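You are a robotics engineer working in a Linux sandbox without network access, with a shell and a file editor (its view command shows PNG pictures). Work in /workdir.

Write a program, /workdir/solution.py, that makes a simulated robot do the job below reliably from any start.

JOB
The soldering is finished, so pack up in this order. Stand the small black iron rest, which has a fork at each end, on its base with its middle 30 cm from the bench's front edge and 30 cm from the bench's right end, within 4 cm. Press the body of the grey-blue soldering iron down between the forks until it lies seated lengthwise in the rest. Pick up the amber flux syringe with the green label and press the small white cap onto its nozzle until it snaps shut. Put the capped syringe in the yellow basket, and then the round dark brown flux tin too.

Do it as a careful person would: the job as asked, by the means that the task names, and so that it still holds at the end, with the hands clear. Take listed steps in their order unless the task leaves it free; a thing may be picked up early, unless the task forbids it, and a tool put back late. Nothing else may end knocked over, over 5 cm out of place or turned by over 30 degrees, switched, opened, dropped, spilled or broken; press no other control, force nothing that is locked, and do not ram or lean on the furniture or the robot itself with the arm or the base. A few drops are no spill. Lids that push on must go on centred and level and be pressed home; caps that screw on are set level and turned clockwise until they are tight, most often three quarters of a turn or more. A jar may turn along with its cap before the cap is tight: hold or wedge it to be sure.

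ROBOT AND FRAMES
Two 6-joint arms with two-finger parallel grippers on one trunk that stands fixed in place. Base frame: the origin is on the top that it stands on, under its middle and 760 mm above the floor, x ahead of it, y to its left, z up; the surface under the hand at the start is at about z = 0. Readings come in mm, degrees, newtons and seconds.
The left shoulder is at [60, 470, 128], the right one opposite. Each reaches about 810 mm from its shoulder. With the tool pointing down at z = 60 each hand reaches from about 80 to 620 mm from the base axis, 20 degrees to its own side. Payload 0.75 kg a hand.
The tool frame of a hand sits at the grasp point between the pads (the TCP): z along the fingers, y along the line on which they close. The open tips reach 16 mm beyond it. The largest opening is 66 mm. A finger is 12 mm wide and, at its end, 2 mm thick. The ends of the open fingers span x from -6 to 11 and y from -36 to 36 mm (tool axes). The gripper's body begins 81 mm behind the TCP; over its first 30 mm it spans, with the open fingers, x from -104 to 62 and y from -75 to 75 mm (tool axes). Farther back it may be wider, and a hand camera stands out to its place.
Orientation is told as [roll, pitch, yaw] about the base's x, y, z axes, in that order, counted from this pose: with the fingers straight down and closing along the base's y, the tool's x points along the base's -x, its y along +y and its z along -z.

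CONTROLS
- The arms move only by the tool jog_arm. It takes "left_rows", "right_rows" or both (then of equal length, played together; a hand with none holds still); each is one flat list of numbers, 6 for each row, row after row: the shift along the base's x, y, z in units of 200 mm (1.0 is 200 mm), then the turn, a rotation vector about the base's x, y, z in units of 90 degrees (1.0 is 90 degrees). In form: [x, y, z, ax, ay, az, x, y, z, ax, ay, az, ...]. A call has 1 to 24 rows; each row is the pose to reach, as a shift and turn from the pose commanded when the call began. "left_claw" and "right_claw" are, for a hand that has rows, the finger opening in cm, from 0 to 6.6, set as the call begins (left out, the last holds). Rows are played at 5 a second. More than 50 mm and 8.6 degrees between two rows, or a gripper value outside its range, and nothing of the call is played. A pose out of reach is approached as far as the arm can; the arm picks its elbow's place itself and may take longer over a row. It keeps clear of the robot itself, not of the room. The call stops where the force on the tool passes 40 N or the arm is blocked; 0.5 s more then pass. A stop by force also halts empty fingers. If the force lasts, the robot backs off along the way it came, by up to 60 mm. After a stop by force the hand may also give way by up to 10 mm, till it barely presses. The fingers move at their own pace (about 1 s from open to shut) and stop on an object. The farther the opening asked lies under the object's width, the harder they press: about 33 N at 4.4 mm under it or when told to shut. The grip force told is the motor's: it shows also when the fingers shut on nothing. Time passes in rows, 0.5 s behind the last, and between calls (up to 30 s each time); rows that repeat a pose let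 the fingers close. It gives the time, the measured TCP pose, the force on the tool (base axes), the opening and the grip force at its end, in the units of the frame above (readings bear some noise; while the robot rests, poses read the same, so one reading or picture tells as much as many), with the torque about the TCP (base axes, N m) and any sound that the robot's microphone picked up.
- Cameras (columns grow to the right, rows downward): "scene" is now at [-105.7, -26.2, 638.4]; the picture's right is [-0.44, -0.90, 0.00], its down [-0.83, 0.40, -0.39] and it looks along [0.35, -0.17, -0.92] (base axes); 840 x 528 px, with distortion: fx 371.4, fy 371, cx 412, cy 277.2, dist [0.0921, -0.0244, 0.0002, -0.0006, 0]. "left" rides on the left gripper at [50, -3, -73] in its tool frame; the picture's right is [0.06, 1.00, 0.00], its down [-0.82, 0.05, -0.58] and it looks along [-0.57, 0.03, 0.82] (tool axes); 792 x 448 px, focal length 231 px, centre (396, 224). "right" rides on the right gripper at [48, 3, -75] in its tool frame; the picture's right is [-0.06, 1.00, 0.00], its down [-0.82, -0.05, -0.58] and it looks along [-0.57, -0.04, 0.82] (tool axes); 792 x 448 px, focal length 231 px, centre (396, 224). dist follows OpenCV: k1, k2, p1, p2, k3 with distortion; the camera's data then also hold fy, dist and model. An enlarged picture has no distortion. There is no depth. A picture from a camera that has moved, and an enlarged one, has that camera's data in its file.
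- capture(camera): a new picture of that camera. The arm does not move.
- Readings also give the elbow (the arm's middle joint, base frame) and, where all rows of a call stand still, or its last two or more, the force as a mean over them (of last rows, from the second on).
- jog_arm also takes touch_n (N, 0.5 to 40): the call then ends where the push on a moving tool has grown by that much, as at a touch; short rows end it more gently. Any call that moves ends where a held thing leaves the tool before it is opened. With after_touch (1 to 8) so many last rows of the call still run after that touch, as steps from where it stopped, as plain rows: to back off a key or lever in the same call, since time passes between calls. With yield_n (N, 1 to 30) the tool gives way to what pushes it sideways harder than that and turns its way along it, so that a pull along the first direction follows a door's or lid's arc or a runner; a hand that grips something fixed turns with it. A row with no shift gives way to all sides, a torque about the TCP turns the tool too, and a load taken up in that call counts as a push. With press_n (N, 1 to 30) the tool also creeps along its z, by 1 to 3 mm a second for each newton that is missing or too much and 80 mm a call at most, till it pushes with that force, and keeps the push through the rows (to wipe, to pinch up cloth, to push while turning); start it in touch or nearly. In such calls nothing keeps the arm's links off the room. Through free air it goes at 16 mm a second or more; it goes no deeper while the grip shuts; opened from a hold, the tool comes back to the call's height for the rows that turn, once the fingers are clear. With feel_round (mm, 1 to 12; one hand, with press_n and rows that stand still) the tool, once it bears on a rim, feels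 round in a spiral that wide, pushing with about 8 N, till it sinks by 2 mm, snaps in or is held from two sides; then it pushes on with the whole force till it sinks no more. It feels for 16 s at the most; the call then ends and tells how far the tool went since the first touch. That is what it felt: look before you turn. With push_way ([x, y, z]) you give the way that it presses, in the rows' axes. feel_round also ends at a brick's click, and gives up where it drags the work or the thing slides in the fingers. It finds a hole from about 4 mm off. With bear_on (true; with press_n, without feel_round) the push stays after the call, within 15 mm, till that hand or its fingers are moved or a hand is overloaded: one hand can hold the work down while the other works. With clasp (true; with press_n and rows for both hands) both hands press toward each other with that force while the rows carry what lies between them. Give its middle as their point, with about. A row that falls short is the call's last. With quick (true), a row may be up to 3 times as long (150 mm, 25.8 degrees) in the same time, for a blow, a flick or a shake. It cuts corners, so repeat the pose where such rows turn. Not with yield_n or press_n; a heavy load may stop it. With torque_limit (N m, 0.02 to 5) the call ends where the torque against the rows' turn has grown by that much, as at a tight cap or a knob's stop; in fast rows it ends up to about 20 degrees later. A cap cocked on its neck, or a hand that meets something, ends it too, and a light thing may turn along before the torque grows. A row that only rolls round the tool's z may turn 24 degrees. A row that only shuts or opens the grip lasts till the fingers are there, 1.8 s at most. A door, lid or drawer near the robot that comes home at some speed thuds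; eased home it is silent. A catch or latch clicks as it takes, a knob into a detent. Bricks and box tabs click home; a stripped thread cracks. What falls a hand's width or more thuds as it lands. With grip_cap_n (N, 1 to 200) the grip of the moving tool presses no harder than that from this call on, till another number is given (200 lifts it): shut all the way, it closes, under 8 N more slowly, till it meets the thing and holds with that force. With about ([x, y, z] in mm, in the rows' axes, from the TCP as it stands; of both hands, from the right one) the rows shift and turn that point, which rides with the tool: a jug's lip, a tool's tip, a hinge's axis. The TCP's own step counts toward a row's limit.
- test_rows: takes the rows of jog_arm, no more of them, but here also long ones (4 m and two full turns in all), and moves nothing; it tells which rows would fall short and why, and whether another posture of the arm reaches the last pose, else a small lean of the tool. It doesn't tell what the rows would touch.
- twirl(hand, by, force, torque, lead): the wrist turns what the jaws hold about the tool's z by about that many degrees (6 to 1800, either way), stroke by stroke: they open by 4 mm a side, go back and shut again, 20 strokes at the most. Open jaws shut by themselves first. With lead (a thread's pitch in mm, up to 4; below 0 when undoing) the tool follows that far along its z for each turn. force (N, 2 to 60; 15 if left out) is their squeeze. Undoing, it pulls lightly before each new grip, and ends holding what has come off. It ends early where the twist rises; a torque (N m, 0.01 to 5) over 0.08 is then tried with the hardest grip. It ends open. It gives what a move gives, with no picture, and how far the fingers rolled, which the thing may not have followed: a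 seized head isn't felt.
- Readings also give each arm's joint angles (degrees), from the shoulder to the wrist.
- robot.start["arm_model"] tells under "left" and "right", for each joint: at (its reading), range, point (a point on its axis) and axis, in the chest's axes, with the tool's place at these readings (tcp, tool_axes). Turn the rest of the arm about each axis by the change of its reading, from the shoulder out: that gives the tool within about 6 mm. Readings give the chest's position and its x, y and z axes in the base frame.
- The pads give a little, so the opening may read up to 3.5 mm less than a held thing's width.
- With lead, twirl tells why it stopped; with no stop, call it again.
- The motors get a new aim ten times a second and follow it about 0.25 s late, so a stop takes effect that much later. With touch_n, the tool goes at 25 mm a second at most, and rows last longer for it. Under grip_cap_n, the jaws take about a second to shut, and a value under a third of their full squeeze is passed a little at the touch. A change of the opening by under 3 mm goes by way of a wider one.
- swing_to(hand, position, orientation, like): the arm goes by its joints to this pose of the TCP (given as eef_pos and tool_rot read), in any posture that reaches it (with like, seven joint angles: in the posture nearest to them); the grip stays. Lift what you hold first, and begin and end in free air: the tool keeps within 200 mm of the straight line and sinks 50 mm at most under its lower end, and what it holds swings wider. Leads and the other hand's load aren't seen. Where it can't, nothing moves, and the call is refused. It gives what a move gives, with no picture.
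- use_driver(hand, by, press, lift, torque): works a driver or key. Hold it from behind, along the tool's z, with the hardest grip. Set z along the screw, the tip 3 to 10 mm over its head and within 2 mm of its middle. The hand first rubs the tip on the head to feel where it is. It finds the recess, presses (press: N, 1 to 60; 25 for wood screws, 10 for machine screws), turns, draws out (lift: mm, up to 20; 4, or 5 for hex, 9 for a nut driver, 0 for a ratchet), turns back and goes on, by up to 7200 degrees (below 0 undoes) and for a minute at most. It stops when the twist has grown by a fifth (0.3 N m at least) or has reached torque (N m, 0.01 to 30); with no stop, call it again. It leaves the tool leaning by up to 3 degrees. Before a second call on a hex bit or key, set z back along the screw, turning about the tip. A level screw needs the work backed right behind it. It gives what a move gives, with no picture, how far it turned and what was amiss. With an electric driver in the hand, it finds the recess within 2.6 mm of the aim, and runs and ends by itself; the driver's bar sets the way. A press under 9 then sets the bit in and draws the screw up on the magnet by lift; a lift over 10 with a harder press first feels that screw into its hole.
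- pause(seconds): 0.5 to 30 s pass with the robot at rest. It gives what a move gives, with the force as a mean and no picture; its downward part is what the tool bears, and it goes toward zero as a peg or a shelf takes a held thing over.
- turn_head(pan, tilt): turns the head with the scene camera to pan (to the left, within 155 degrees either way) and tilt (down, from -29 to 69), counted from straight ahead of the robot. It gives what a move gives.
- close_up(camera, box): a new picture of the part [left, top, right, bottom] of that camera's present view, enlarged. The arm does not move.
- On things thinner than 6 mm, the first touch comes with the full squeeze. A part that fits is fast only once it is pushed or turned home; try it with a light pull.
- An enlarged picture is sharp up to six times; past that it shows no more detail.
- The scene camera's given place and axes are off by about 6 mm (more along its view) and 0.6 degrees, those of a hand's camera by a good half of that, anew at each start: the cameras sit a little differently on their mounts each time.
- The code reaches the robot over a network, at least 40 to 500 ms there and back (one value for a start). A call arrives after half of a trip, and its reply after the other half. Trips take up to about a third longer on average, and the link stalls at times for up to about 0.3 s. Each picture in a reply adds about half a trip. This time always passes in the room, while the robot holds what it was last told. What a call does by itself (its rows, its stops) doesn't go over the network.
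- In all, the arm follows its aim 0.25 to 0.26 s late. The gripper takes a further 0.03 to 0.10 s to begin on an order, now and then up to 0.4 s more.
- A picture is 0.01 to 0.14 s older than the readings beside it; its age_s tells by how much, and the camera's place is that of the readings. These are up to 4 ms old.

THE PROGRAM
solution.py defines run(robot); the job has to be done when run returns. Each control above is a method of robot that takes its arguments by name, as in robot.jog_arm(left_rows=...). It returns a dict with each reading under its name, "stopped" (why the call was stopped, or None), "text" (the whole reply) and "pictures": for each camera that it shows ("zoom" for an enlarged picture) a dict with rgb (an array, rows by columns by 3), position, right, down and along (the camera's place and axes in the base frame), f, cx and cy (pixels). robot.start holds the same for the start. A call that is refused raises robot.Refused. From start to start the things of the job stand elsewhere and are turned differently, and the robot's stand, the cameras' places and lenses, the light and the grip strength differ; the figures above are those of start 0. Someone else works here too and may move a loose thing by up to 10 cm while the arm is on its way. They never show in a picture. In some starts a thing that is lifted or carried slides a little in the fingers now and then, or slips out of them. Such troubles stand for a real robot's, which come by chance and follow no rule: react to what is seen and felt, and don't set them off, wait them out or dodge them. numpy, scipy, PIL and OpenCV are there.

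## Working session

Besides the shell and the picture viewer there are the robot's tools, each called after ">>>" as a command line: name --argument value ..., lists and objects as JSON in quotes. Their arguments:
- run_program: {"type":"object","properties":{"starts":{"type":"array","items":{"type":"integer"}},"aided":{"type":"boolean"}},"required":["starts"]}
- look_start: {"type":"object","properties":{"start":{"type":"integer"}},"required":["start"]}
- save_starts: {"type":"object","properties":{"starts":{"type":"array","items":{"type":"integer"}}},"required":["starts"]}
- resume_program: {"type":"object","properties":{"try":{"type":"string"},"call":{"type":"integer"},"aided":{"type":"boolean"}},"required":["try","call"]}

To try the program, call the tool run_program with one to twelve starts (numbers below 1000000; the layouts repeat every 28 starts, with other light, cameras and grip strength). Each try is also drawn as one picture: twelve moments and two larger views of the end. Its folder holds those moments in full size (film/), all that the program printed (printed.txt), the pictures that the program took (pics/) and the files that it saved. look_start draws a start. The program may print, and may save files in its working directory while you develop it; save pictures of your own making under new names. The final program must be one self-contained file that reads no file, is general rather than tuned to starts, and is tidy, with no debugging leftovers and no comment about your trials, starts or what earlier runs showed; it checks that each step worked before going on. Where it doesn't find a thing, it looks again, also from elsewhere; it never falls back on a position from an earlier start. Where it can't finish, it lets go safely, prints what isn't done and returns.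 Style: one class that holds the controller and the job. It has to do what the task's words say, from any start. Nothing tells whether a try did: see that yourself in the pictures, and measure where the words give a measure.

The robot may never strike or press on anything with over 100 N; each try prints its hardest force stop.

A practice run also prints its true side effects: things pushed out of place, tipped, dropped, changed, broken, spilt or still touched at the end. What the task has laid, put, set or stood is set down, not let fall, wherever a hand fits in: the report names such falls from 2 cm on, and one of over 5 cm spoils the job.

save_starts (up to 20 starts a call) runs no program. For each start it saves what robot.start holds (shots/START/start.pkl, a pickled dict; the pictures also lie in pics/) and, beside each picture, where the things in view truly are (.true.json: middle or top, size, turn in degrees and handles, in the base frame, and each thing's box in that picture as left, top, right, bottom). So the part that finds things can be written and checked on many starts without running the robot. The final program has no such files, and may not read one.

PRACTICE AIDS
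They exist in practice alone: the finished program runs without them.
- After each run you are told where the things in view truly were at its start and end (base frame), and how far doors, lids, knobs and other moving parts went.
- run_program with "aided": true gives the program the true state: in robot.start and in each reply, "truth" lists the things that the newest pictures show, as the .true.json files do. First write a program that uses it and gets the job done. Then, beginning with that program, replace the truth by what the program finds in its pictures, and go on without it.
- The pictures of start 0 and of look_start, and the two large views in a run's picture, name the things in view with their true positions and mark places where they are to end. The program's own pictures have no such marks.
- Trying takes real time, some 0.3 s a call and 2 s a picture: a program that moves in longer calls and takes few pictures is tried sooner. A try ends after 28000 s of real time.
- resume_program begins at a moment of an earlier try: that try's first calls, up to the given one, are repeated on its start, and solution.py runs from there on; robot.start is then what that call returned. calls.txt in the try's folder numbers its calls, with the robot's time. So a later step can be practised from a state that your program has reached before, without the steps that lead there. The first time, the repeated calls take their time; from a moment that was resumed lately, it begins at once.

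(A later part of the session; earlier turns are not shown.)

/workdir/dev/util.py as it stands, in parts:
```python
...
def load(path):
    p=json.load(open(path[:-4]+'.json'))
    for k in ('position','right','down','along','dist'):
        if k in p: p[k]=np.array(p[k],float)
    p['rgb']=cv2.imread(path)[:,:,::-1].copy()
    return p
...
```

View /workdir/pics/a.jpg

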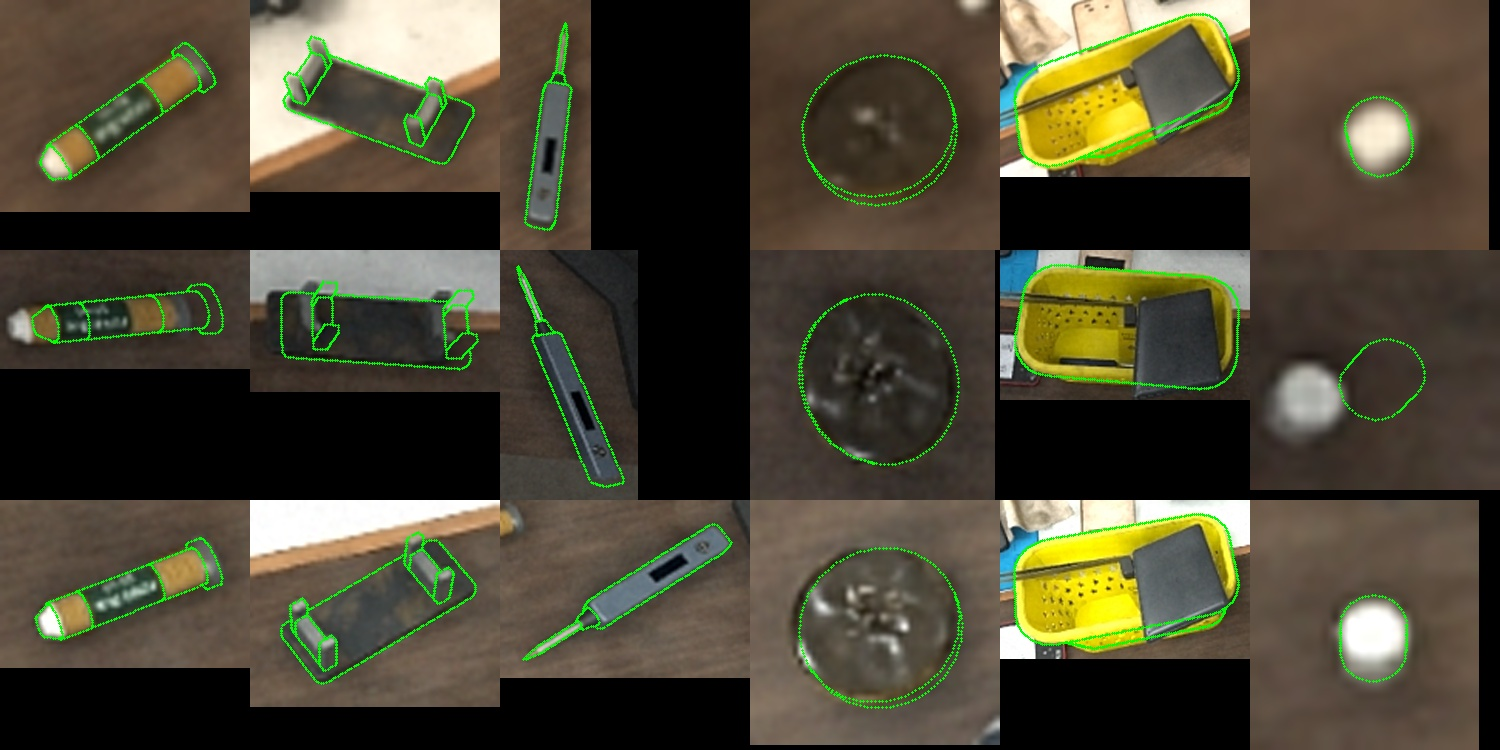

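```bash
cd /workdir; ls; cat build.sh; cat src/p0.py
```

```text
build.sh
dev
mont.py
pics
runs
shots
solution.py
src
start0
tab.py
#!/bin/sh
cd /workdir; cat src/p*.py $1 > solution.py; cat src/p*.py > dev/sol.py
"""Pack up the soldering bench: rest, iron, capped syringe and flux tin.

The head camera is calibrated on the wood grain of the bench, which also gives a map of that grain.
Each hand camera is calibrated on its own fingers and finds its place on the map, which corrects the
motor readings. Things are found by colour and measured by fitting their outlines. Units are mm and
degrees; a pose is a 4 x 4 matrix in the base frame; a hand's pose is that of the point between its
fingertips.
"""
from itertools import product

import cv2
import numpy as np
from numpy.linalg import inv, norm
from scipy.optimize import least_squares
from scipy.spatial import ConvexHull
from scipy.spatial.transform import Rotation

SIDE = {'right': 1, 'left': -1}
SHOULDER = {hand: np.array([60.0, -470.0 * side, 128.2]) for hand, side in SIDE.items()}
UPPER_ARM = np.array([60.0, 0.0, 300.0])
FOREARM = 300.0
WRIST_TO_TCP = 200.0
TCP_TO_TIPS = np.array([3.3, 0.0, 17.0])
JOINT_LOW = np.array([-170, -100, 22, -170, 22, -170])
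JOINT_HIGH = np.array([170, 67, 174, 170, 122, 170])

MAP_CORNER = np.array([-260, -720])
MAP_SIZE = (780, 1140)
SURVEY_VIEWS = ((80, 69), (35, 42), (-40, 42), (-80, 69), (0, 69))
SEARCH_VIEWS = ((0, 69), (-70, 69), (70, 69))

RIM_HEIGHT = 94


class PackUp:
    """The controller and the job."""

    def __init__(self, robot):
        self.robot = robot
        self.state = dict(robot.start)
        self.random = np.random.default_rng(0)
        self.shapes = self.make_shapes()
        self.mount = {camera: np.eye(4) for camera in ('scene', *SIDE)}
        self.joint_error = {hand: np.zeros(6) for hand in SIDE}
        self.aim = {hand: self.reading(hand) for hand in SIDE}
        self.holds = dict.fromkeys(SIDE)
        self.in_hand = dict.fromkeys(SIDE)
        self.places = {}
        self.cells = np.dstack([*(np.indices(MAP_SIZE) + MAP_CORNER[:, None, None]), np.zeros(MAP_SIZE)])
        self.grain = self.wood = self.overhang = None
```

```bash
cd /workdir; cat src/p1.py
```

```text
    # ------------------------------------------------------------------ geometry

    @staticmethod
    def frame(shift=(0, 0, 0), turn=(0, 0, 0)):
        """The pose with this position and rotation vector."""
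        pose = np.eye(4)
        pose[:3, :3] = cv2.Rodrigues(np.radians(np.asarray(turn, float)))[0]
        pose[:3, 3] = shift
        return pose

    @staticmethod
    def apply(pose, points):
        return np.asarray(points, float) @ pose[:3, :3].T + pose[:3, 3]

    @staticmethod
    def step_to(start, end):
        """The shift and the rotation vector, in base axes, that lead from one pose to another."""
        turn = Rotation.from_matrix(end[:3, :3] @ start[:3, :3].T).as_rotvec(degrees=True)
        return np.r_[end[:3, 3] - start[:3, 3], turn]

    @staticmethod
    def heading(pose):
        return np.degrees(np.arctan2(pose[1, 0], pose[0, 0]))

    def stepped(self, pose, step):
        result = self.frame(turn=step[3:]) @ pose
        result[:3, 3] = pose[:3, 3] + step[:3]
        return result

    def raised(self, pose, height):
        return self.frame((0, 0, height)) @ pose

    def pointing_down(self, point, yaw, pitch=0):
        """A hand pose with its x axis (the camera's side) toward yaw, leaning to that side by pitch."""
        return self.frame(point, (0, 0, yaw)) @ self.frame(turn=(0, pitch, 0)) @ self.frame(turn=(180, 0, 0))

    # ------------------------------------------------------------------ shapes, as lists of convex parts

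    @staticmethod
    def part(points):
        hull = ConvexHull(points)
        return {'points': hull.points, 'faces': hull.simplices, 'planes': np.unique(hull.equations.round(5), axis=0)}

    def box(self, xs, ys, zs):
        return self.part(list(product(xs, ys, zs)))

    def slab(self, *levels, x=0.0):
        """A part through level rounded rectangles, each as (z, half length, half width, corner radius)."""
        arc = np.radians(np.linspace(0, 90, 7))
        return self.part([(x + sx * (length - radius + radius * np.cos(a)), sy * (width - radius + radius * np.sin(a)), z)
                          for z, length, width, radius in levels for sx, sy, a in product((1, -1), (1, -1), arc)])

    def disc(self, *levels):
        """A part that is round about z, through (z, radius) levels."""
        return self.slab(*[(z, radius, radius, radius) for z, radius in levels])

    def rod(self, *sections, widen=1.0):
        """A part that is round about x, through (x, radius) sections."""
        return self.part([(x, widen * radius * np.cos(a), radius * np.sin(a))
                          for x, radius in sections for a in np.radians(np.arange(0, 360, 15))])

    def make_shapes(self):
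        forks = [self.box(xs, ys, zs) for xs in ((30, 38), (-50, -42))
                 for ys, zs in (((-12, 12), (4, 18)), ((12, 17), (4, 28)), ((-17, -12), (4, 28)))]
        return {
            'rest': [self.slab((0, 56, 22, 5), (4, 56, 22, 5)), *forks],
            'iron': [self.slab((-8.5, 56, 8.2, 3), (-6.7, 57.7, 10, 4), (6.7, 57.7, 10, 4), (8.5, 56, 8.2, 3), x=-29.8),
                     self.rod((28, 7), (39, 4)), self.rod((39, 2.6), (75, 2.6), (87.5, 0.3))],
            'syringe': [self.rod((-43, 9), (-37, 9), widen=4 / 3), self.rod((-37, 9), (-15, 9)),
                        self.rod((-15, 9), (21, 9)), self.rod((21, 9), (36, 9)), self.rod((36, 8.6), (43, 5))],
            'cap': [self.disc((-6, 6.3), (5, 6.3), (6, 5.6))],
            'tin': [self.disc((-5, 26), (4, 26)), self.disc((4, 26.2), (5, 26.2))],
            'basket': [self.slab((0, 93, 33, 24), (86, 112, 58, 30)),
                       self.slab((86, 119.5, 66, 38), (RIM_HEIGHT, 119.5, 66, 38))],
        }

    def fingers(self, opening):
        """Both fingers, through sections given as (z, least x, greatest x, inner y, outer y)."""
        tip, knee, root = (0, -4.7, 4.7, 0, 0.4), (-45, -19.6, 12.6, 3.7, 23), (-70, -28, 23, 6, 27.3)
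        slide = (-90, -24, 18, 7, 27.3)
        return [self.part([(x, side * (opening / 2 + y), z) for z, *span in pair for x in span[:2] for y in span[2:]])
                for pair in ((tip, knee), (knee, root, slide)) for side in (1, -1)]

    # ------------------------------------------------------------------ kinematics

    def links(self, hand, joints):
        """Poses of the forearm (at the elbow) and of the hand."""
        side = SIDE[hand]
        upper = self.frame(SHOULDER[hand], (0, 0, side * joints[0])) @ self.frame(turn=(0, joints[1], 0))
        fore = upper @ self.frame(UPPER_ARM, (0, joints[2], 0)) @ self.frame(turn=(0, 0, side * joints[3]))
        wrist = fore @ self.frame((0, 0, FOREARM), (0, joints[4], 0)) @ self.frame(turn=(0, 0, side * joints[5]))
        return fore, wrist @ self.frame(TCP_TO_TIPS + (0, 0, WRIST_TO_TCP))

    def solve(self, hand, pose):
        """True joint angles for a hand pose, with the elbow up; the arm is stretched if it is too far."""
        side = SIDE[hand]
        x, y, z = self.apply(pose, -TCP_TO_TIPS - (0, 0, WRIST_TO_TCP)) - SHOULDER[hand]
        reach, upper = norm((x, y, z)), norm(UPPER_ARM)
        crank = np.arctan2(UPPER_ARM[0], UPPER_ARM[2])
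        lift = np.arccos(min(1, (reach ** 2 + upper ** 2 - FOREARM ** 2) / (2 * reach * upper)))
        bend = np.arccos(min(1, (reach ** 2 - upper ** 2 - FOREARM ** 2) / (2 * upper * FOREARM)))
        waist, shoulder, elbow = np.degrees([np.arctan2(y, x), np.arccos(z / reach) - lift - crank, bend + crank])
        rest = inv(self.frame(turn=(0, 0, waist)) @ self.frame(turn=(0, shoulder + elbow, 0))) @ pose
        roll, pitch, twist = np.degrees([np.arctan2(rest[1, 2], rest[0, 2]), np.arccos(np.clip(rest[2, 2], -1, 1)),
                                         np.arctan2(rest[2, 1], -rest[2, 0])])
        return np.array([side * waist, shoulder, elbow, side * roll, pitch, side * twist])

    def joint_room(self, hand, pose):
        """How many degrees the tightest joint has left at a pose."""
        joints = self.solve(hand, pose) - self.joint_error[hand]
        return min((joints - JOINT_LOW).min(), (JOINT_HIGH - joints).min())

    def reading(self, hand):
        """The hand's pose as its motors tell it."""
        pose = self.frame(self.state[f'{hand}_eef_pos'])
        pose[:3, :3] = Rotation.from_euler('xyz', self.state[f'{hand}_tool_rot'], degrees=True).as_matrix()
        return pose @ self.frame(turn=(0, 180, 0)) @ self.frame(TCP_TO_TIPS)

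    def correction(self, hand, error):
        """What turns the present readings into true poses, if the joints are off by error."""
        joints = np.delete(self.state[f'{hand}_joint angles'], 2)
        return self.links(hand, joints + error)[1] @ inv(self.links(hand, joints)[1])

    def pose(self, hand):
        return self.correction(hand, self.joint_error[hand]) @ self.reading(hand)

    def as_read(self, hand, pose):
        """What the motors tell when the hand is truly at this pose."""
        return self.links(hand, self.solve(hand, pose) - self.joint_error[hand])[1]

    def opening(self, hand):
        return self.state[f'{hand}_width']

    def call(self, control, **arguments):
        reply = getattr(self.robot, control)(**arguments)
        self.state.update(reply)
        return reply
```

```bash
cd /workdir; cat src/p2.py
```

```text
    # ------------------------------------------------------------------ pictures

    def make_view(self, camera, picture):
        """A picture with its lens, its pose as told and as corrected, and the fingers that hide part of it."""
        told = self.frame(picture['position'])
        told[:3, :3] = Rotation.from_matrix(np.column_stack([picture[k] for k in ('right', 'down', 'along')])).as_matrix()
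        pose = told @ self.mount[camera]
        if camera in SIDE:
            pose = self.correction(camera, self.joint_error[camera]) @ pose
        return {'rgb': np.asarray(picture['rgb'], np.float32), 'told': told, 'pose': pose,
                'focal': np.array([picture['f'], picture.get('fy', picture['f'])]),
                'centre': np.array([picture['cx'], picture['cy']]) - 0.5, 'dist': picture.get('dist'),
                'camera': camera, 'screens': [(self.pose(hand), self.fingers(self.opening(hand))) for hand in SIDE]}

    def capture(self, camera):
        return self.make_view(camera, self.call('capture', camera=camera)['pictures'][camera])

    def close_up(self, view, point, radius):
        """An enlarged picture of the ball round a point, by the camera that has just taken the view."""
        middle = self.project(view, point)
        half = max(radius * view['focal'][0] / self.apply(inv(view['pose']), point)[2], view['rgb'].shape[0] / 12)
        size = view['rgb'].shape[1::-1]
        middle = np.clip(middle, 0, size)
        box = np.clip([middle - half, middle + half], 0, size).round().astype(int).ravel().tolist()
        return self.make_view(view['camera'], self.call('close_up', camera=view['camera'], box=box)['pictures']['zoom'])

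    def look_round(self, pan, tilt):
        if norm(np.subtract(self.state['head pan, tilt'], (pan, tilt))) > 1:
            self.call('turn_head', pan=pan, tilt=tilt)
        return self.capture('scene')

    def project(self, view, points):
        local = self.apply(inv(view['pose']), points)
        flat = local[..., :2] / np.maximum(local[..., 2:], 1)
        if view['dist'] is not None:
            k1, k2, p1, p2, k3 = view['dist']
            square = np.minimum((flat ** 2).sum(-1, keepdims=True), 3)
            flat = (flat * (1 + square * (k1 + square * (k2 + square * k3)) + 2 * (flat @ (p2, p1))[..., None])
                    + square * (p2, p1))
        return flat * view['focal'] + view['centre']

    @staticmethod
    def within(view, pixels):
        return ((pixels > 2) & (pixels < np.subtract(view['rgb'].shape[1::-1], 3))).all(-1)

    @staticmethod
    def sample(image, pixels):
        return cv2.remap(image, pixels.astype(np.float32), None, cv2.INTER_LINEAR, borderMode=cv2.BORDER_REPLICATE)

    @staticmethod
    def blur(image, sigma):
        return cv2.GaussianBlur(np.asarray(image, np.float32), (0, 0), sigma)

    @staticmethod
    def tones(rgb):
        """Logarithms of brightness, of red over green and of green over blue."""
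        logs = np.log(rgb + 10)
        return np.stack([logs.mean(-1), logs[..., 0] - logs[..., 1], logs[..., 1] - logs[..., 2]], -1)

    def from_above(self, view, cells):
        """The view's colours at a grid of points, and which of them it shows past the fingers."""
        pixels = self.project(view, cells)
        free = np.ones(view['rgb'].shape[:2], np.uint8)
        for pose, parts in view['screens']:
            for part in parts:
                points = self.apply(pose, part['points'])
                if self.apply(inv(view['pose']), points)[:, 2].min() > 1:
                    cv2.fillConvexPoly(free, cv2.convexHull(self.project(view, points).astype(np.int32)), 0)
        free = cv2.erode(free, np.ones((9, 9)))
        return self.sample(view['rgb'], pixels), self.within(view, pixels) & (self.sample(free, pixels) > 0)

    @staticmethod
    def window(point, radius):
        """The slices of the map that lie round a point."""
        middle = np.round(point[:2] - MAP_CORNER).astype(int)
        return tuple(slice(np.clip(m - radius, 0, size - 1), max(m + radius, 1)) for m, size in zip(middle, MAP_SIZE))

    # ------------------------------------------------------------------ calibration on the wood grain

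    def against_wood(self, rgb, likely):
        """Tones relative to those of the wood, which is most of what the mask 'likely' covers."""
        tones = self.tones(self.blur(rgb, 1.2))
        return tones - (np.median(tones[likely], axis=0) if likely.any() else 0)

    def grain_of(self, view, cells, likely):
        """The pattern of the wood at a grid of points on the bench, and where it is seen."""
        rgb, shown = self.from_above(view, cells)
        tones = self.against_wood(rgb, likely & shown)
        wood = shown & (abs(tones - (-0.1, 0.02, 0)) < (0.6, 0.1, 0.14)).all(-1)
        wood = cv2.erode(cv2.medianBlur(wood.astype(np.uint8), 5), np.ones((5, 5)))

        def smooth(image, sigma):
            return self.blur(image * wood, sigma) / (self.blur(wood, sigma) + 1e-4)

        pattern = tones[..., 0] - smooth(tones[..., 0], 6)
        return (wood * pattern / np.sqrt(smooth(pattern ** 2, 8) + 2e-5)).astype(np.float32), wood > 0

    @staticmethod
    def match_grain(cells, pattern, reference, shared, reach, stride):
        """Patches of one pattern: their places, their places in the other, and how sure each axis is."""
        half, found = 17, []
        cover = cv2.blur(shared.astype(np.float32), (2 * half + 1, 2 * half + 1))
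        edge = half + reach
        for i, j in product(*(range(edge, size - edge, stride) for size in shared.shape)):
            if cover[i, j] < 0.7:
                continue
            scores = cv2.matchTemplate(reference[i - edge:i + edge + 1, j - edge:j + edge + 1],
                                       pattern[i - half:i + half + 1, j - half:j + half + 1], cv2.TM_CCORR_NORMED)
            _, best, _, (b, a) = cv2.minMaxLoc(scores)
            if best > 0.5 and 0 < a < 2 * reach and 0 < b < 2 * reach:
                before, after = scores[(a - 1, a), (b, b - 1)], scores[(a + 1, a), (b, b + 1)]
                sharpness = 2 * best - before - after + 1e-6
                shift = np.subtract((a, b), reach) + (after - before) / (2 * sharpness)
                found.append([cells[i, j], cells[i, j] + (*shift, 0), (*np.sqrt(sharpness * 10), 0)])
        return np.reshape(found, (-1, 3, 3)).transpose(1, 0, 2)

    @staticmethod
    def on_bench(pose, rays):
        """Where rays, given in the frame of a camera with this pose, meet the bench."""
        rays = rays @ pose[:3, :3].T
        return pose[:3, 3] - rays * pose[2, 3] / rays[:, 2:]

    def calibrate_head(self):
        """Find the head camera's mount that makes its views of the bench agree, and map the grain."""
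        views = [self.look_round(*head) for head in SURVEY_VIEWS]
        beside_mast = (abs(self.cells[..., 0] - 30) < 70) & (abs(abs(self.cells[..., 1]) - 200) < 120)
        mount = np.zeros(6)

        def disagreement(guess):
            poses = [view['told'] @ self.frame(guess[:3], guess[3:]) for view in views]
            gaps = [((self.on_bench(pose, rays) - self.on_bench(poses[-1], others)) * weights).ravel()
                    for pose, (rays, others, weights) in zip(poses, pairs)]
            return np.concatenate([*gaps, guess / (25, 25, 40, 3, 3, 3)])

        for reach, scales in ((36, (8, 2, 0.5)), (5, (0.2,)), (0, ())):
            for view in views:
                view['pose'] = view['told'] @ self.frame(mount[:3], mount[3:])
            patterns, woods = zip(*(self.grain_of(view, self.cells, beside_mast) for view in views))
            pairs = []
            for view, pattern, wood in zip(views[:-1] if reach else (), patterns, woods):
                here, there, weights = self.match_grain(self.cells, pattern, patterns[-1], wood & woods[-1], reach, 18)
                pairs.append((self.apply(inv(view['pose']), here), self.apply(inv(views[-1]['pose']), there), weights))
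            for scale in scales:
                mount = least_squares(disagreement, mount, loss='cauchy', f_scale=scale).x
        self.mount['scene'] = self.frame(mount[:3], mount[3:])
        self.wood = np.any(woods, axis=0)
        self.grain = (np.sum(patterns, axis=0) / np.maximum(np.sum(woods, axis=0), 1)).astype(np.float32)

    def register(self, view, doubt):
        """Correct a hand's joint errors, known to 'doubt' degrees, by the grain in its view; say if that worked."""
        hand = view['camera']
        error = known = self.joint_error[hand]
        mounted = view['told'] @ self.mount[hand]
        window = self.window(view['pose'][:3, 3], 330)
        cells, trial = self.cells[window], dict(view)

        def misfit(guess):
            gaps = (self.on_bench(self.correction(hand, guess) @ mounted, rays) - there) * weights
            return np.r_[gaps.ravel(), 0.15 * (guess - known) / doubt]

        for reach, scales in ((int(12 + 8 * doubt), (6, 2, 0.5)), (8, (0.5, 0.2)), (4, (0.2,))):
            pattern, wood = self.grain_of(trial, cells, self.wood[window])
            here, there, weights = self.match_grain(cells, pattern, self.grain[window], wood & self.wood[window], reach, 13)
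            if len(here) < 25:
                return False
            rays = self.apply(inv(trial['pose']), here)
            for scale in scales:
                error = least_squares(misfit, error, loss='cauchy', f_scale=scale).x
            trial = self.with_error(view, error)
        agree = norm(misfit(error)[:-6].reshape(-1, 3), axis=1) < 0.5
        if agree.sum() < 25 or agree.mean() < 0.6:
            return False
        self.joint_error[hand] = error
        view.update(trial)
        return True

    def with_error(self, view, error):
        """A hand's newest view, placed as it is if the joints are off by error."""
        hand = view['camera']
        correction = self.correction(hand, error)
        screens = [(correction @ self.reading(hand) if owner == hand else pose, parts)
                   for owner, (pose, parts) in zip(SIDE, view['screens'])]
        return {**view, 'pose': correction @ view['told'] @ self.mount[hand], 'screens': screens}

    def look(self, hand):
        view = self.capture(hand)
        self.register(view, 0.7)
        return view

    def calibrate_hand(self, view):
        """Find a hand camera's mount from the fingers in its view, then the joint errors; say if that worked."""
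        hand = view['camera']
        told = self.reading(hand)
        tips, roots = np.split(np.array(self.fingers(self.opening(hand))), 2)
        seen, quality = told, 0
        for spread in ((5, 5, 7, 0, 0, 0), (2, 2, 2, 0.2, 0.2, 0.2)):
            seen, quality = self.fit(tips, seen, [{**view, 'pose': view['told'], 'screens': [(seen, roots)]}], spread)
        if quality < 0.6:
            return False
        self.mount[hand] = inv(view['told']) @ told @ inv(seen) @ view['told']
        return self.register(self.with_error(view, self.joint_error[hand]), 3)

    # ------------------------------------------------------------------ fitting outlines

    def hidden(self, eye, points, pose, part, margin):
        """Which points have a convex part, grown by margin, between them and the eye."""
        planes, local = part['planes'], inv(pose)
        start = self.apply(local, eye) @ planes[:, :3].T + planes[:, 3] - margin
        end = self.apply(local, points) @ planes[:, :3].T + planes[:, 3] - margin
        crossing = start / np.where(start == end, 1e-9, start - end)
        enters = np.where(end <= start, crossing, 0).max(1).clip(0)
        return enters < np.where(end > start, crossing, 1).min(1).clip(None, 1)

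    def outline(self, parts, pose, view):
        """Points on the visible outlines of the parts, and the outlines' normals in the picture."""
        points, normals = [], []
        spacing = norm(np.ptp(np.vstack([part['points'] for part in parts]), axis=0)) ** 0.5 / 7
        for part in parts:
            corners = self.apply(pose, part['points'])
            ring = corners[cv2.convexHull(self.project(view, corners).astype(np.float32), returnPoints=False).ravel()]
            ring = np.vstack([ring, ring[0]])
            run = np.r_[0, np.cumsum(norm(np.diff(ring, axis=0), axis=1))]
            marks = np.arange(spacing / 2, run[-1], spacing)
            points.append(np.column_stack([np.interp(marks, run, column) for column in ring.T]))
            along = np.diff(self.project(view, ring), axis=0)[np.searchsorted(run, marks) - 1]
            normals.append(along[:, ::-1] * (1, -1) / (norm(along, axis=1, keepdims=True) + 1e-9))
        points, normals = np.vstack(points), np.vstack(normals)
        visible = self.within(view, self.project(view, points))
        for place, screen, margin in [(pose, parts, -0.2), *((*screen, 0.7) for screen in view['screens'])]:
            for part in screen:
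                visible &= ~self.hidden(view['pose'][:3, 3], points, place, part, margin)
        return points[visible], normals[visible]

    def edge_profiles(self, parts, pose, view, reach, tolerance):
        """For each outline point: how edge-like the view is along its normal, and how a change of pose moves it."""
        points, normals = self.outline(parts, pose, view)
        if not len(points):
            return None
        scale = view['focal'][0] / np.median(self.apply(inv(view['pose']), points)[:, 2])
        step = max(0.5, 0.12 * scale)
        count = int(min(reach * scale / step, 300)) + 6
        pixels = self.project(view, points)
        lines = pixels[:, None] + normals[:, None] * step * np.arange(-count, count + 1)[:, None]
        sideways = normals[:, None, ::-1] * (2 * step, -2 * step)
        image = self.blur(view['rgb'], 1.2 * step)
        tones = self.tones(np.mean([self.sample(image, lines + k * sideways) for k in (-1, 0, 1)], axis=0))
        change = np.pad(norm((tones[:, 4:] - tones[:, :-4]) * (1, 2, 1.5), axis=2), ((0, 0), (2, 2)))
        peaks = (change >= cv2.dilate(change, np.ones((1, 5)))) * change ** 3 / (change ** 3 + 0.09 ** 3)
        width = max(tolerance * scale / step, 1.8)
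        profiles = np.max([np.roll(peaks, k, axis=1) * np.exp(-0.5 * (k / width) ** 2)
                           for k in range(-int(2.5 * width), int(2.5 * width) + 1)], axis=0)
        profiles[:, (0, -1)] = 0
        local = self.apply(inv(pose), points)
        slopes = [((self.project(view, self.apply(pose @ self.frame(d[:3], d[3:]), local)) - pixels) * normals).sum(1)
                  for d in np.eye(6) * 0.1]
        return profiles.astype(np.float32), np.array(slopes) / (0.1 * step)

    def fit(self, parts, pose, views, spread):
        """The pose near a guess at which the parts' outlines lie on edges, and the share of them that does.

        The spread tells how far the guess may be off, as shifts and turns along the guess's own axes.
        """
        guess, spread, total, quality = pose, np.array(spread, float), np.zeros(6), 0.0
        for share, tolerance in ((1, 1.0), (0.4, 0.6), (0.15, 0.4)):
            reach = 3 + 3 * share * spread.max()
            evidence = [found for view in views if (found := self.edge_profiles(parts, pose, view, reach, tolerance))]
            count = sum(len(profiles) for profiles, _ in evidence)
            if count < 12:
                return guess, 0.0
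            mean, scatter = np.zeros(6), np.diag(spread * share)
            for _ in range(7):
                tries = mean + self.random.normal(size=(1200, len(scatter))) @ scatter
                scores = sum(self.sample(profiles, np.dstack(np.broadcast_arrays(
                    tries @ slopes + profiles.shape[1] // 2, np.arange(len(profiles))))).sum(1)
                    for profiles, slopes in evidence) / count
                best = np.argsort(0.004 * (((total + tries) / (spread + 1e-9)) ** 2).sum(1) - scores)[:40]
                mean, quality = tries[best[:5]].mean(0), scores[best[0]]
                scatter = (tries[best] - mean) / np.sqrt(len(best))
            total += mean
            pose = guess @ self.frame(total[:3], total[3:])
        return pose, float(quality)
```

```bash
cd /workdir; cat dev/off.py; echo ------; cat dev/base.py; echo -----; cat dev/util.py; ls dev runs shots | head -120
```

```text
import sys,glob,time,pickle,types; sys.path.insert(0,'/workdir/dev')
from util import load,save
from sol import *
np.set_printoptions(suppress=True,linewidth=200,precision=2)
def records(run):
    log=[l for l in pickle.load(open(run+'/log.pkl','rb'))]
    out=[]; F={c:iter(sorted(glob.glob(f'{run}/pics/*_{c}.png'),key=lambda f:int(f.split('/')[-1].split('_')[0]))) for c in ('scene','left','right','zoom')}
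    for i,l in enumerate(log):
        for c in l['pics']:
            out.append(dict(l,i=i,file=next(F[c],None),cam=c if c!='zoom' else l['kw']['camera'],zoom=c=='zoom'))
    return out
def view(J,r):
    J.state.update(r['state']); return J.make_view(r['cam'],load(r['file']))
def boot(run,n=5):
    R=records(run)
    J=PackUp(types.SimpleNamespace(start=R[0]['state']))
    S=[r for r in R if r['cam']=='scene' and not r['zoom']]
    S=S[1:6] if len(S)>5 else ([S[0]]*2+S[1:])[-5:]
    it=iter(S); J.look_round=lambda *a: view(J,next(it))
    J.calibrate_head(); del J.look_round
    return J,R
def draw(J,v,items,pad=25,size=None):
    im=v['rgb'].astype(np.uint8).copy()
    P=[J.project(v,J.outline(p,T,v)[0]) for p,T in items]; A=np.vstack(P+[J.project(v,items[0][1][:3,3])[None]])
    lo=np.clip(A.min(0)-pad,0,np.array(im.shape[1::-1])-20).astype(int); hi=np.maximum(A.max(0)+pad,lo+20).astype(int)
    im=im[lo[1]:hi[1],lo[0]:hi[0]]; size=size or 380; s=size/max(im.shape[:2]); im=cv2.resize(im,None,fx=s,fy=s,interpolation=cv2.INTER_CUBIC)
    for p,c in zip(P,[(0,255,0),(255,0,255),(0,255,255),(255,0,0)]):
        for u,w in (p-lo+.5)*s-.5: cv2.circle(im,(int(round(u)),int(round(w))),1,c,-1)
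    o=np.zeros((size,size,3),np.uint8); o[:im.shape[0],:im.shape[1]]=im[:size,:size]; return o
def tile(ims,cols=4,f='pics/a.jpg'):
    ims=list(ims)+[ims[0]*0]*(-len(ims)%cols); save(f,np.vstack([np.hstack(ims[i:i+cols]) for i in range(0,len(ims),cols)]))
------
import numpy as np, pickle, time
from scipy.spatial.transform import Rotation as Rot
R0=np.diag([-1.,1,-1])
def ori(yaw,pitch=0,roll=0):
    return Rot.from_euler('xyz',[roll,pitch,yaw],degrees=True).as_matrix()@R0
class B:
    def __init__(s,robot):
        s.r=robot; s.s=dict(robot.start); s.log=[]; s.truth={}
        s.note(robot.start,'start',{})
    def note(s,r,name,kw):
        for t in r.get('truth',[]) or []: s.truth[t['name']]=t
        s.s.update({k:v for k,v in r.items() if k not in('pictures','truth')})
        s.log.append(dict(name=name,kw=kw,state={k:v for k,v in s.s.items() if k not in('pictures','truth')},truth=r.get('truth'),pics={c:{k:v for k,v in p.items() if k!='rgb'} for c,p in r.get('pictures',{}).items()}))
    def call(s,name,**kw):
        r=getattr(s.r,name)(**kw); s.note(r,name,kw); return r
    def pose(s,h):
        e=s.s[h+'_tool_rot']; return np.array(s.s[h+'_eef_pos'],float),ori(e[2],e[1],e[0])
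    def jog(s,h,dp,rv=(0,0,0),step=30,astep=8,hold=0,**kw):
        dp=np.array(dp,float); rv=np.array(rv,float)
        n=max(1,int(np.ceil(max(np.linalg.norm(dp)/step,np.linalg.norm(rv)/astep))))
        k=0
        while k<n:
            m=min(24-hold,n-k)
            rows=[np.r_[dp/200,rv/90]*min(i+1,m)/n for i in range(m+hold)]
            r=s.call('jog_arm',**{h+'_rows':[float(v) for v in np.ravel(rows)]},**kw)
            k+=m
            if r['stopped']: print('STOP',r['stopped']); break
        return r
    def go(s,h,p,R=None,fix=1,**kw):
        for i in range(1+fix):
            p0,Ra=s.pose(h)
            if R is None: R=Ra
            r=s.jog(h,np.array(p)-p0,Rot.from_matrix(R@Ra.T).as_rotvec(degrees=True),hold=2,**kw)
            p1,Rb=s.pose(h)
            print(' go',h,np.round(p,1),'err',np.round(p1-p,1),np.round(Rot.from_matrix(Rb@R.T).as_rotvec(degrees=True),1),'F',s.s[h+'_wrist_force'],'t',s.s['time'])
            if r['stopped']: break
        return r
    def grip(s,h,w,**kw):
        return s.call('jog_arm',**{h+'_rows':[0.]*12,h+'_claw':w/10},**kw)
    def save(s): pickle.dump(s.log,open('log.pkl','wb'))
-----
import numpy as np, json, cv2, pickle
def load(path):
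    p=json.load(open(path[:-4]+'.json'))
    for k in ('position','right','down','along','dist'):
        if k in p: p[k]=np.array(p[k],float)
    p['rgb']=cv2.imread(path)[:,:,::-1].copy()
    return p
def proj(p,P):
    P=np.asarray(P,float)-p['position']
    z=P@p['along']; x=P@p['right']/z; y=P@p['down']/z
    if 'dist' in p:
        k1,k2,p1,p2,k3=p['dist']; r=x*x+y*y; g=1+r*(k1+r*(k2+r*k3))
        x,y=x*g+2*p1*x*y+p2*(r+2*x*x), y*g+p1*(r+2*y*y)+2*p2*x*y
    return np.stack([p['f']*x+p['cx'],p.get('fy',p['f'])*y+p['cy']],-1)
def warp(p,P):
    uv=proj(p,P).astype(np.float32)
    return cv2.remap(p['rgb'],uv[...,0]-.5,uv[...,1]-.5,cv2.INTER_LINEAR)
def save(f,im): cv2.imwrite(f,np.ascontiguousarray(im[:,:,::-1]) if im.ndim==3 else im)
dev:
armfit.py
base.py
cal.py
off.py
reg0.py
reg1.py
sol.py
util.py

runs:
003_start0
004_start11
005_start11
006_start0
006_start5
006_start8
007_start39
007_start40
007_start45

shots:
0
1
10
11
12
13
14
15
16
17
18
19
2
20
21
22
23
24
25
26
27
28
29
3
30
31
32
33
34
35
36
37
38
39
4
5
6
7
8
9
```

View /workdir/start0/pics/000_scene.png

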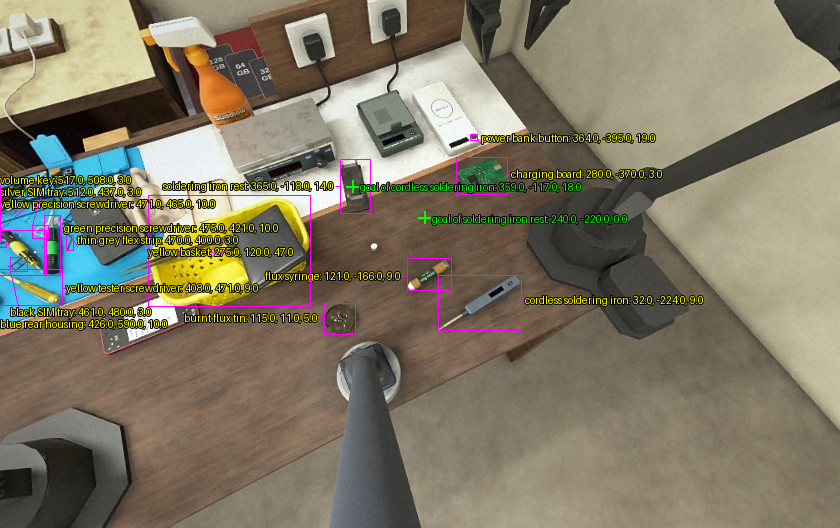

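```bash
cd /workdir; ls runs/007_start40 runs/007_start40/pics | head -100; ls pics; cat tab.py; python -c "
import json
d=json.load(open('shots/0/pics/000_scene.true.json'))
print(json.dumps(d)[:5000])
"
```

```text
runs/007_start40:
cal.pkl
calls.txt
film
film.png
log.pkl
pics
printed.txt
solution.py

runs/007_start40/pics:
000_left.json
000_left.png
000_right.json
000_right.png
000_scene.json
000_scene.png
002_scene.json
002_scene.png
004_scene.json
004_scene.png
006_scene.json
006_scene.png
008_scene.json
008_scene.png
010_scene.json
010_scene.png
012_right.json
012_right.png
015_right.json
015_right.png
018_right.json
018_right.png
021_right.json
021_right.png
025_right.json
025_right.png
028_right.json
028_right.png
031_right.json
031_right.png
033_right.json
033_right.png
036_right.json
036_right.png
038_right.json
038_right.png
040_right.json
040_right.png
043_right.json
043_right.png
045_right.json
045_right.png
047_right.json
047_right.png
050_right.json
050_right.png
052_right.json
052_right.png
055_right.json
055_right.png
060_left.json
060_left.png
062_left.json
062_left.png
065_left.json
065_left.png
069_left.json
069_left.png
071_left.json
071_left.png
074_left.json
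074_left.png
076_left.json
076_left.png
077_zoom.json
077_zoom.png
080_left.json
080_left.png
081_zoom.json
081_zoom.png
083_left.json
083_left.png
084_zoom.json
084_zoom.png
087_left.json
087_left.png
089_left.json
089_left.png
a.jpg
m0.png
m12.png
m16.png
m20.png
m24.png
m4.png
m8.png
import json,pickle,sys
names=['soldering iron rest','cordless soldering iron','flux syringe','yellow basket','burnt flux tin']
alln=set()
for s in range(40):
    t=json.load(open(f'shots/{s}/pics/000_scene.true.json'))['things']
    d=pickle.load(open(f'shots/{s}/start.pkl','rb'))
    T={x['name']:x for x in t}
    for c in ('left','right'):
        for x in json.load(open(f'shots/{s}/pics/000_{c}.true.json'))['things']: T.setdefault(x['name'],x)
    alln|=set(T)
    print(s,' | '.join((f"{[int(v) for v in T[n]['centre']]} y{int(T[n]['yaw'])} t{T[n]['tilt']}" if n in T else '-') for n in names+['charging board']), d['head pan, tilt'], d['right_eef_pos'],d['left_eef_pos'])
print(alln)
{"time_s": 0.0, "things": [{"name": "soldering iron rest", "centre": [365.0, -118.0, 14.0], "size": [112.0, 44.0, 28.0], "yaw": 167.0, "tilt": 0, "foot_top_z": [0.0, 28.0], "box": [340, 159, 370, 213]}, {"name": "cordless soldering iron", "centre": [32.0, -224.0, 9.0], "size": [175.0, 20.0, 17.0], "yaw": 97.0, "tilt": 0, "foot_top_z": [0.0, 17.0], "box": [438, 275, 521, 330]}, {"name": "iron rest", "top": [359.0, -117.0, 18.0], "size": [200.0, 24.0], "yaw": 167.0}, {"name": "flux syringe", "centre": [121.0, -166.0, 9.0], "size": [18.0, 24.0, 86.0], "yaw": -81.0, "tilt": 90, "foot_top_z": [-1.0, 18.0], "box": [407, 258, 451, 290]}, {"name": "yellow basket", "centre": [275.0, 120.0, 47.0], "size": [239.0, 132.0, 94.0], "yaw": -90.0, "tilt": 0, "foot_top_z": [0.0, 94.0], "box": [148, 195, 310, 306]}, {"name": "burnt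 flux tin", "centre": [115.0, 11.0, 5.0], "size": [53.0, 52.0, 10.0], "yaw": -12.0, "tilt": 0, "foot_top_z": [0.0, 10.0], "box": [324, 303, 355, 334]}, {"name": "yellow tester screwdriver", "centre": [408.0, 471.0, 9.0], "size": [137.0, 14.0, 14.0], "yaw": 40.0, "tilt": 0, "foot_top_z": [1.0, 16.0], "box": [-8, 269, 62, 305]}, {"name": "green precision screwdriver", "centre": [475.0, 421.0, 10.0], "size": [125.0, 18.0, 18.0], "yaw": -6.0, "tilt": 1, "foot_top_z": [0.0, 20.0], "box": [44, 215, 60, 275]}, {"name": "power bank button", "centre": [364.0, -395.0, 19.0], "handles": [[364.0, -395.0, 20.0]], "moves": "slides", "axis": [0.0, 0.0, -1.0], "now": -0.0, "shut_open": [0.0, 2.0], "box": [470, 134, 477, 140]}, {"name": "charging board", "centre": [280.0, -370.0, 3.0], "size": [90.0, 60.0, 6.0], "yaw": -90.0, "tilt": 0, "foot_top_z": [0.0, 6.0], "box": [456, 157, 507, 194]}, {"name": "yellow precision screwdriver", "centre": [471.0, 465.0, 10.0], "size": [125.0, 18.0, 18.0], "yaw": -156.0, "tilt": 1, "foot_top_z": [0.0, 20.0], "box": [-2, 230, 46, 275]}, {"name": "black SIM tray", "centre": [461.0, 480.0, 3.0], "size": [25.0, 18.0, 2.0], "yaw": 118.0, "tilt": 0, "foot_top_z": [2.0, 4.0], "box": [10, 257, 27, 271]}, {"name": "thin grey flex strip", "centre": [470.0, 400.0, 3.0], "size": [35.0, 9.0, 1.0], "yaw": -16.0, "tilt": 0, "foot_top_z": [2.0, 3.0], "box": [66, 235, 73, 250]}, {"name": "blue rear housing", "centre": [426.0, 590.0, 10.0], "size": [154.0, 75.0, 8.0], "yaw": 48.0, "tilt": 4, "foot_top_z": [2.0, 18.0], "box": [-52, 281, -1, 337]}, {"name": "silver SIM tray", "centre": [512.0, 437.0, 3.0], "size": [28.0, 20.0, 2.0], "yaw": -134.0, "tilt": 0, "foot_top_z": [2.0, 4.0], "box": [32, 225, 48, 238]}, {"name": "volume key", "centre": [517.0, 508.0, 3.0], "size":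 [20.0, 3.0, 2.0], "yaw": 86.0, "tilt": 0, "foot_top_z": [2.0, 4.0], "box": [-8, 241, 6, 247]}]}
```

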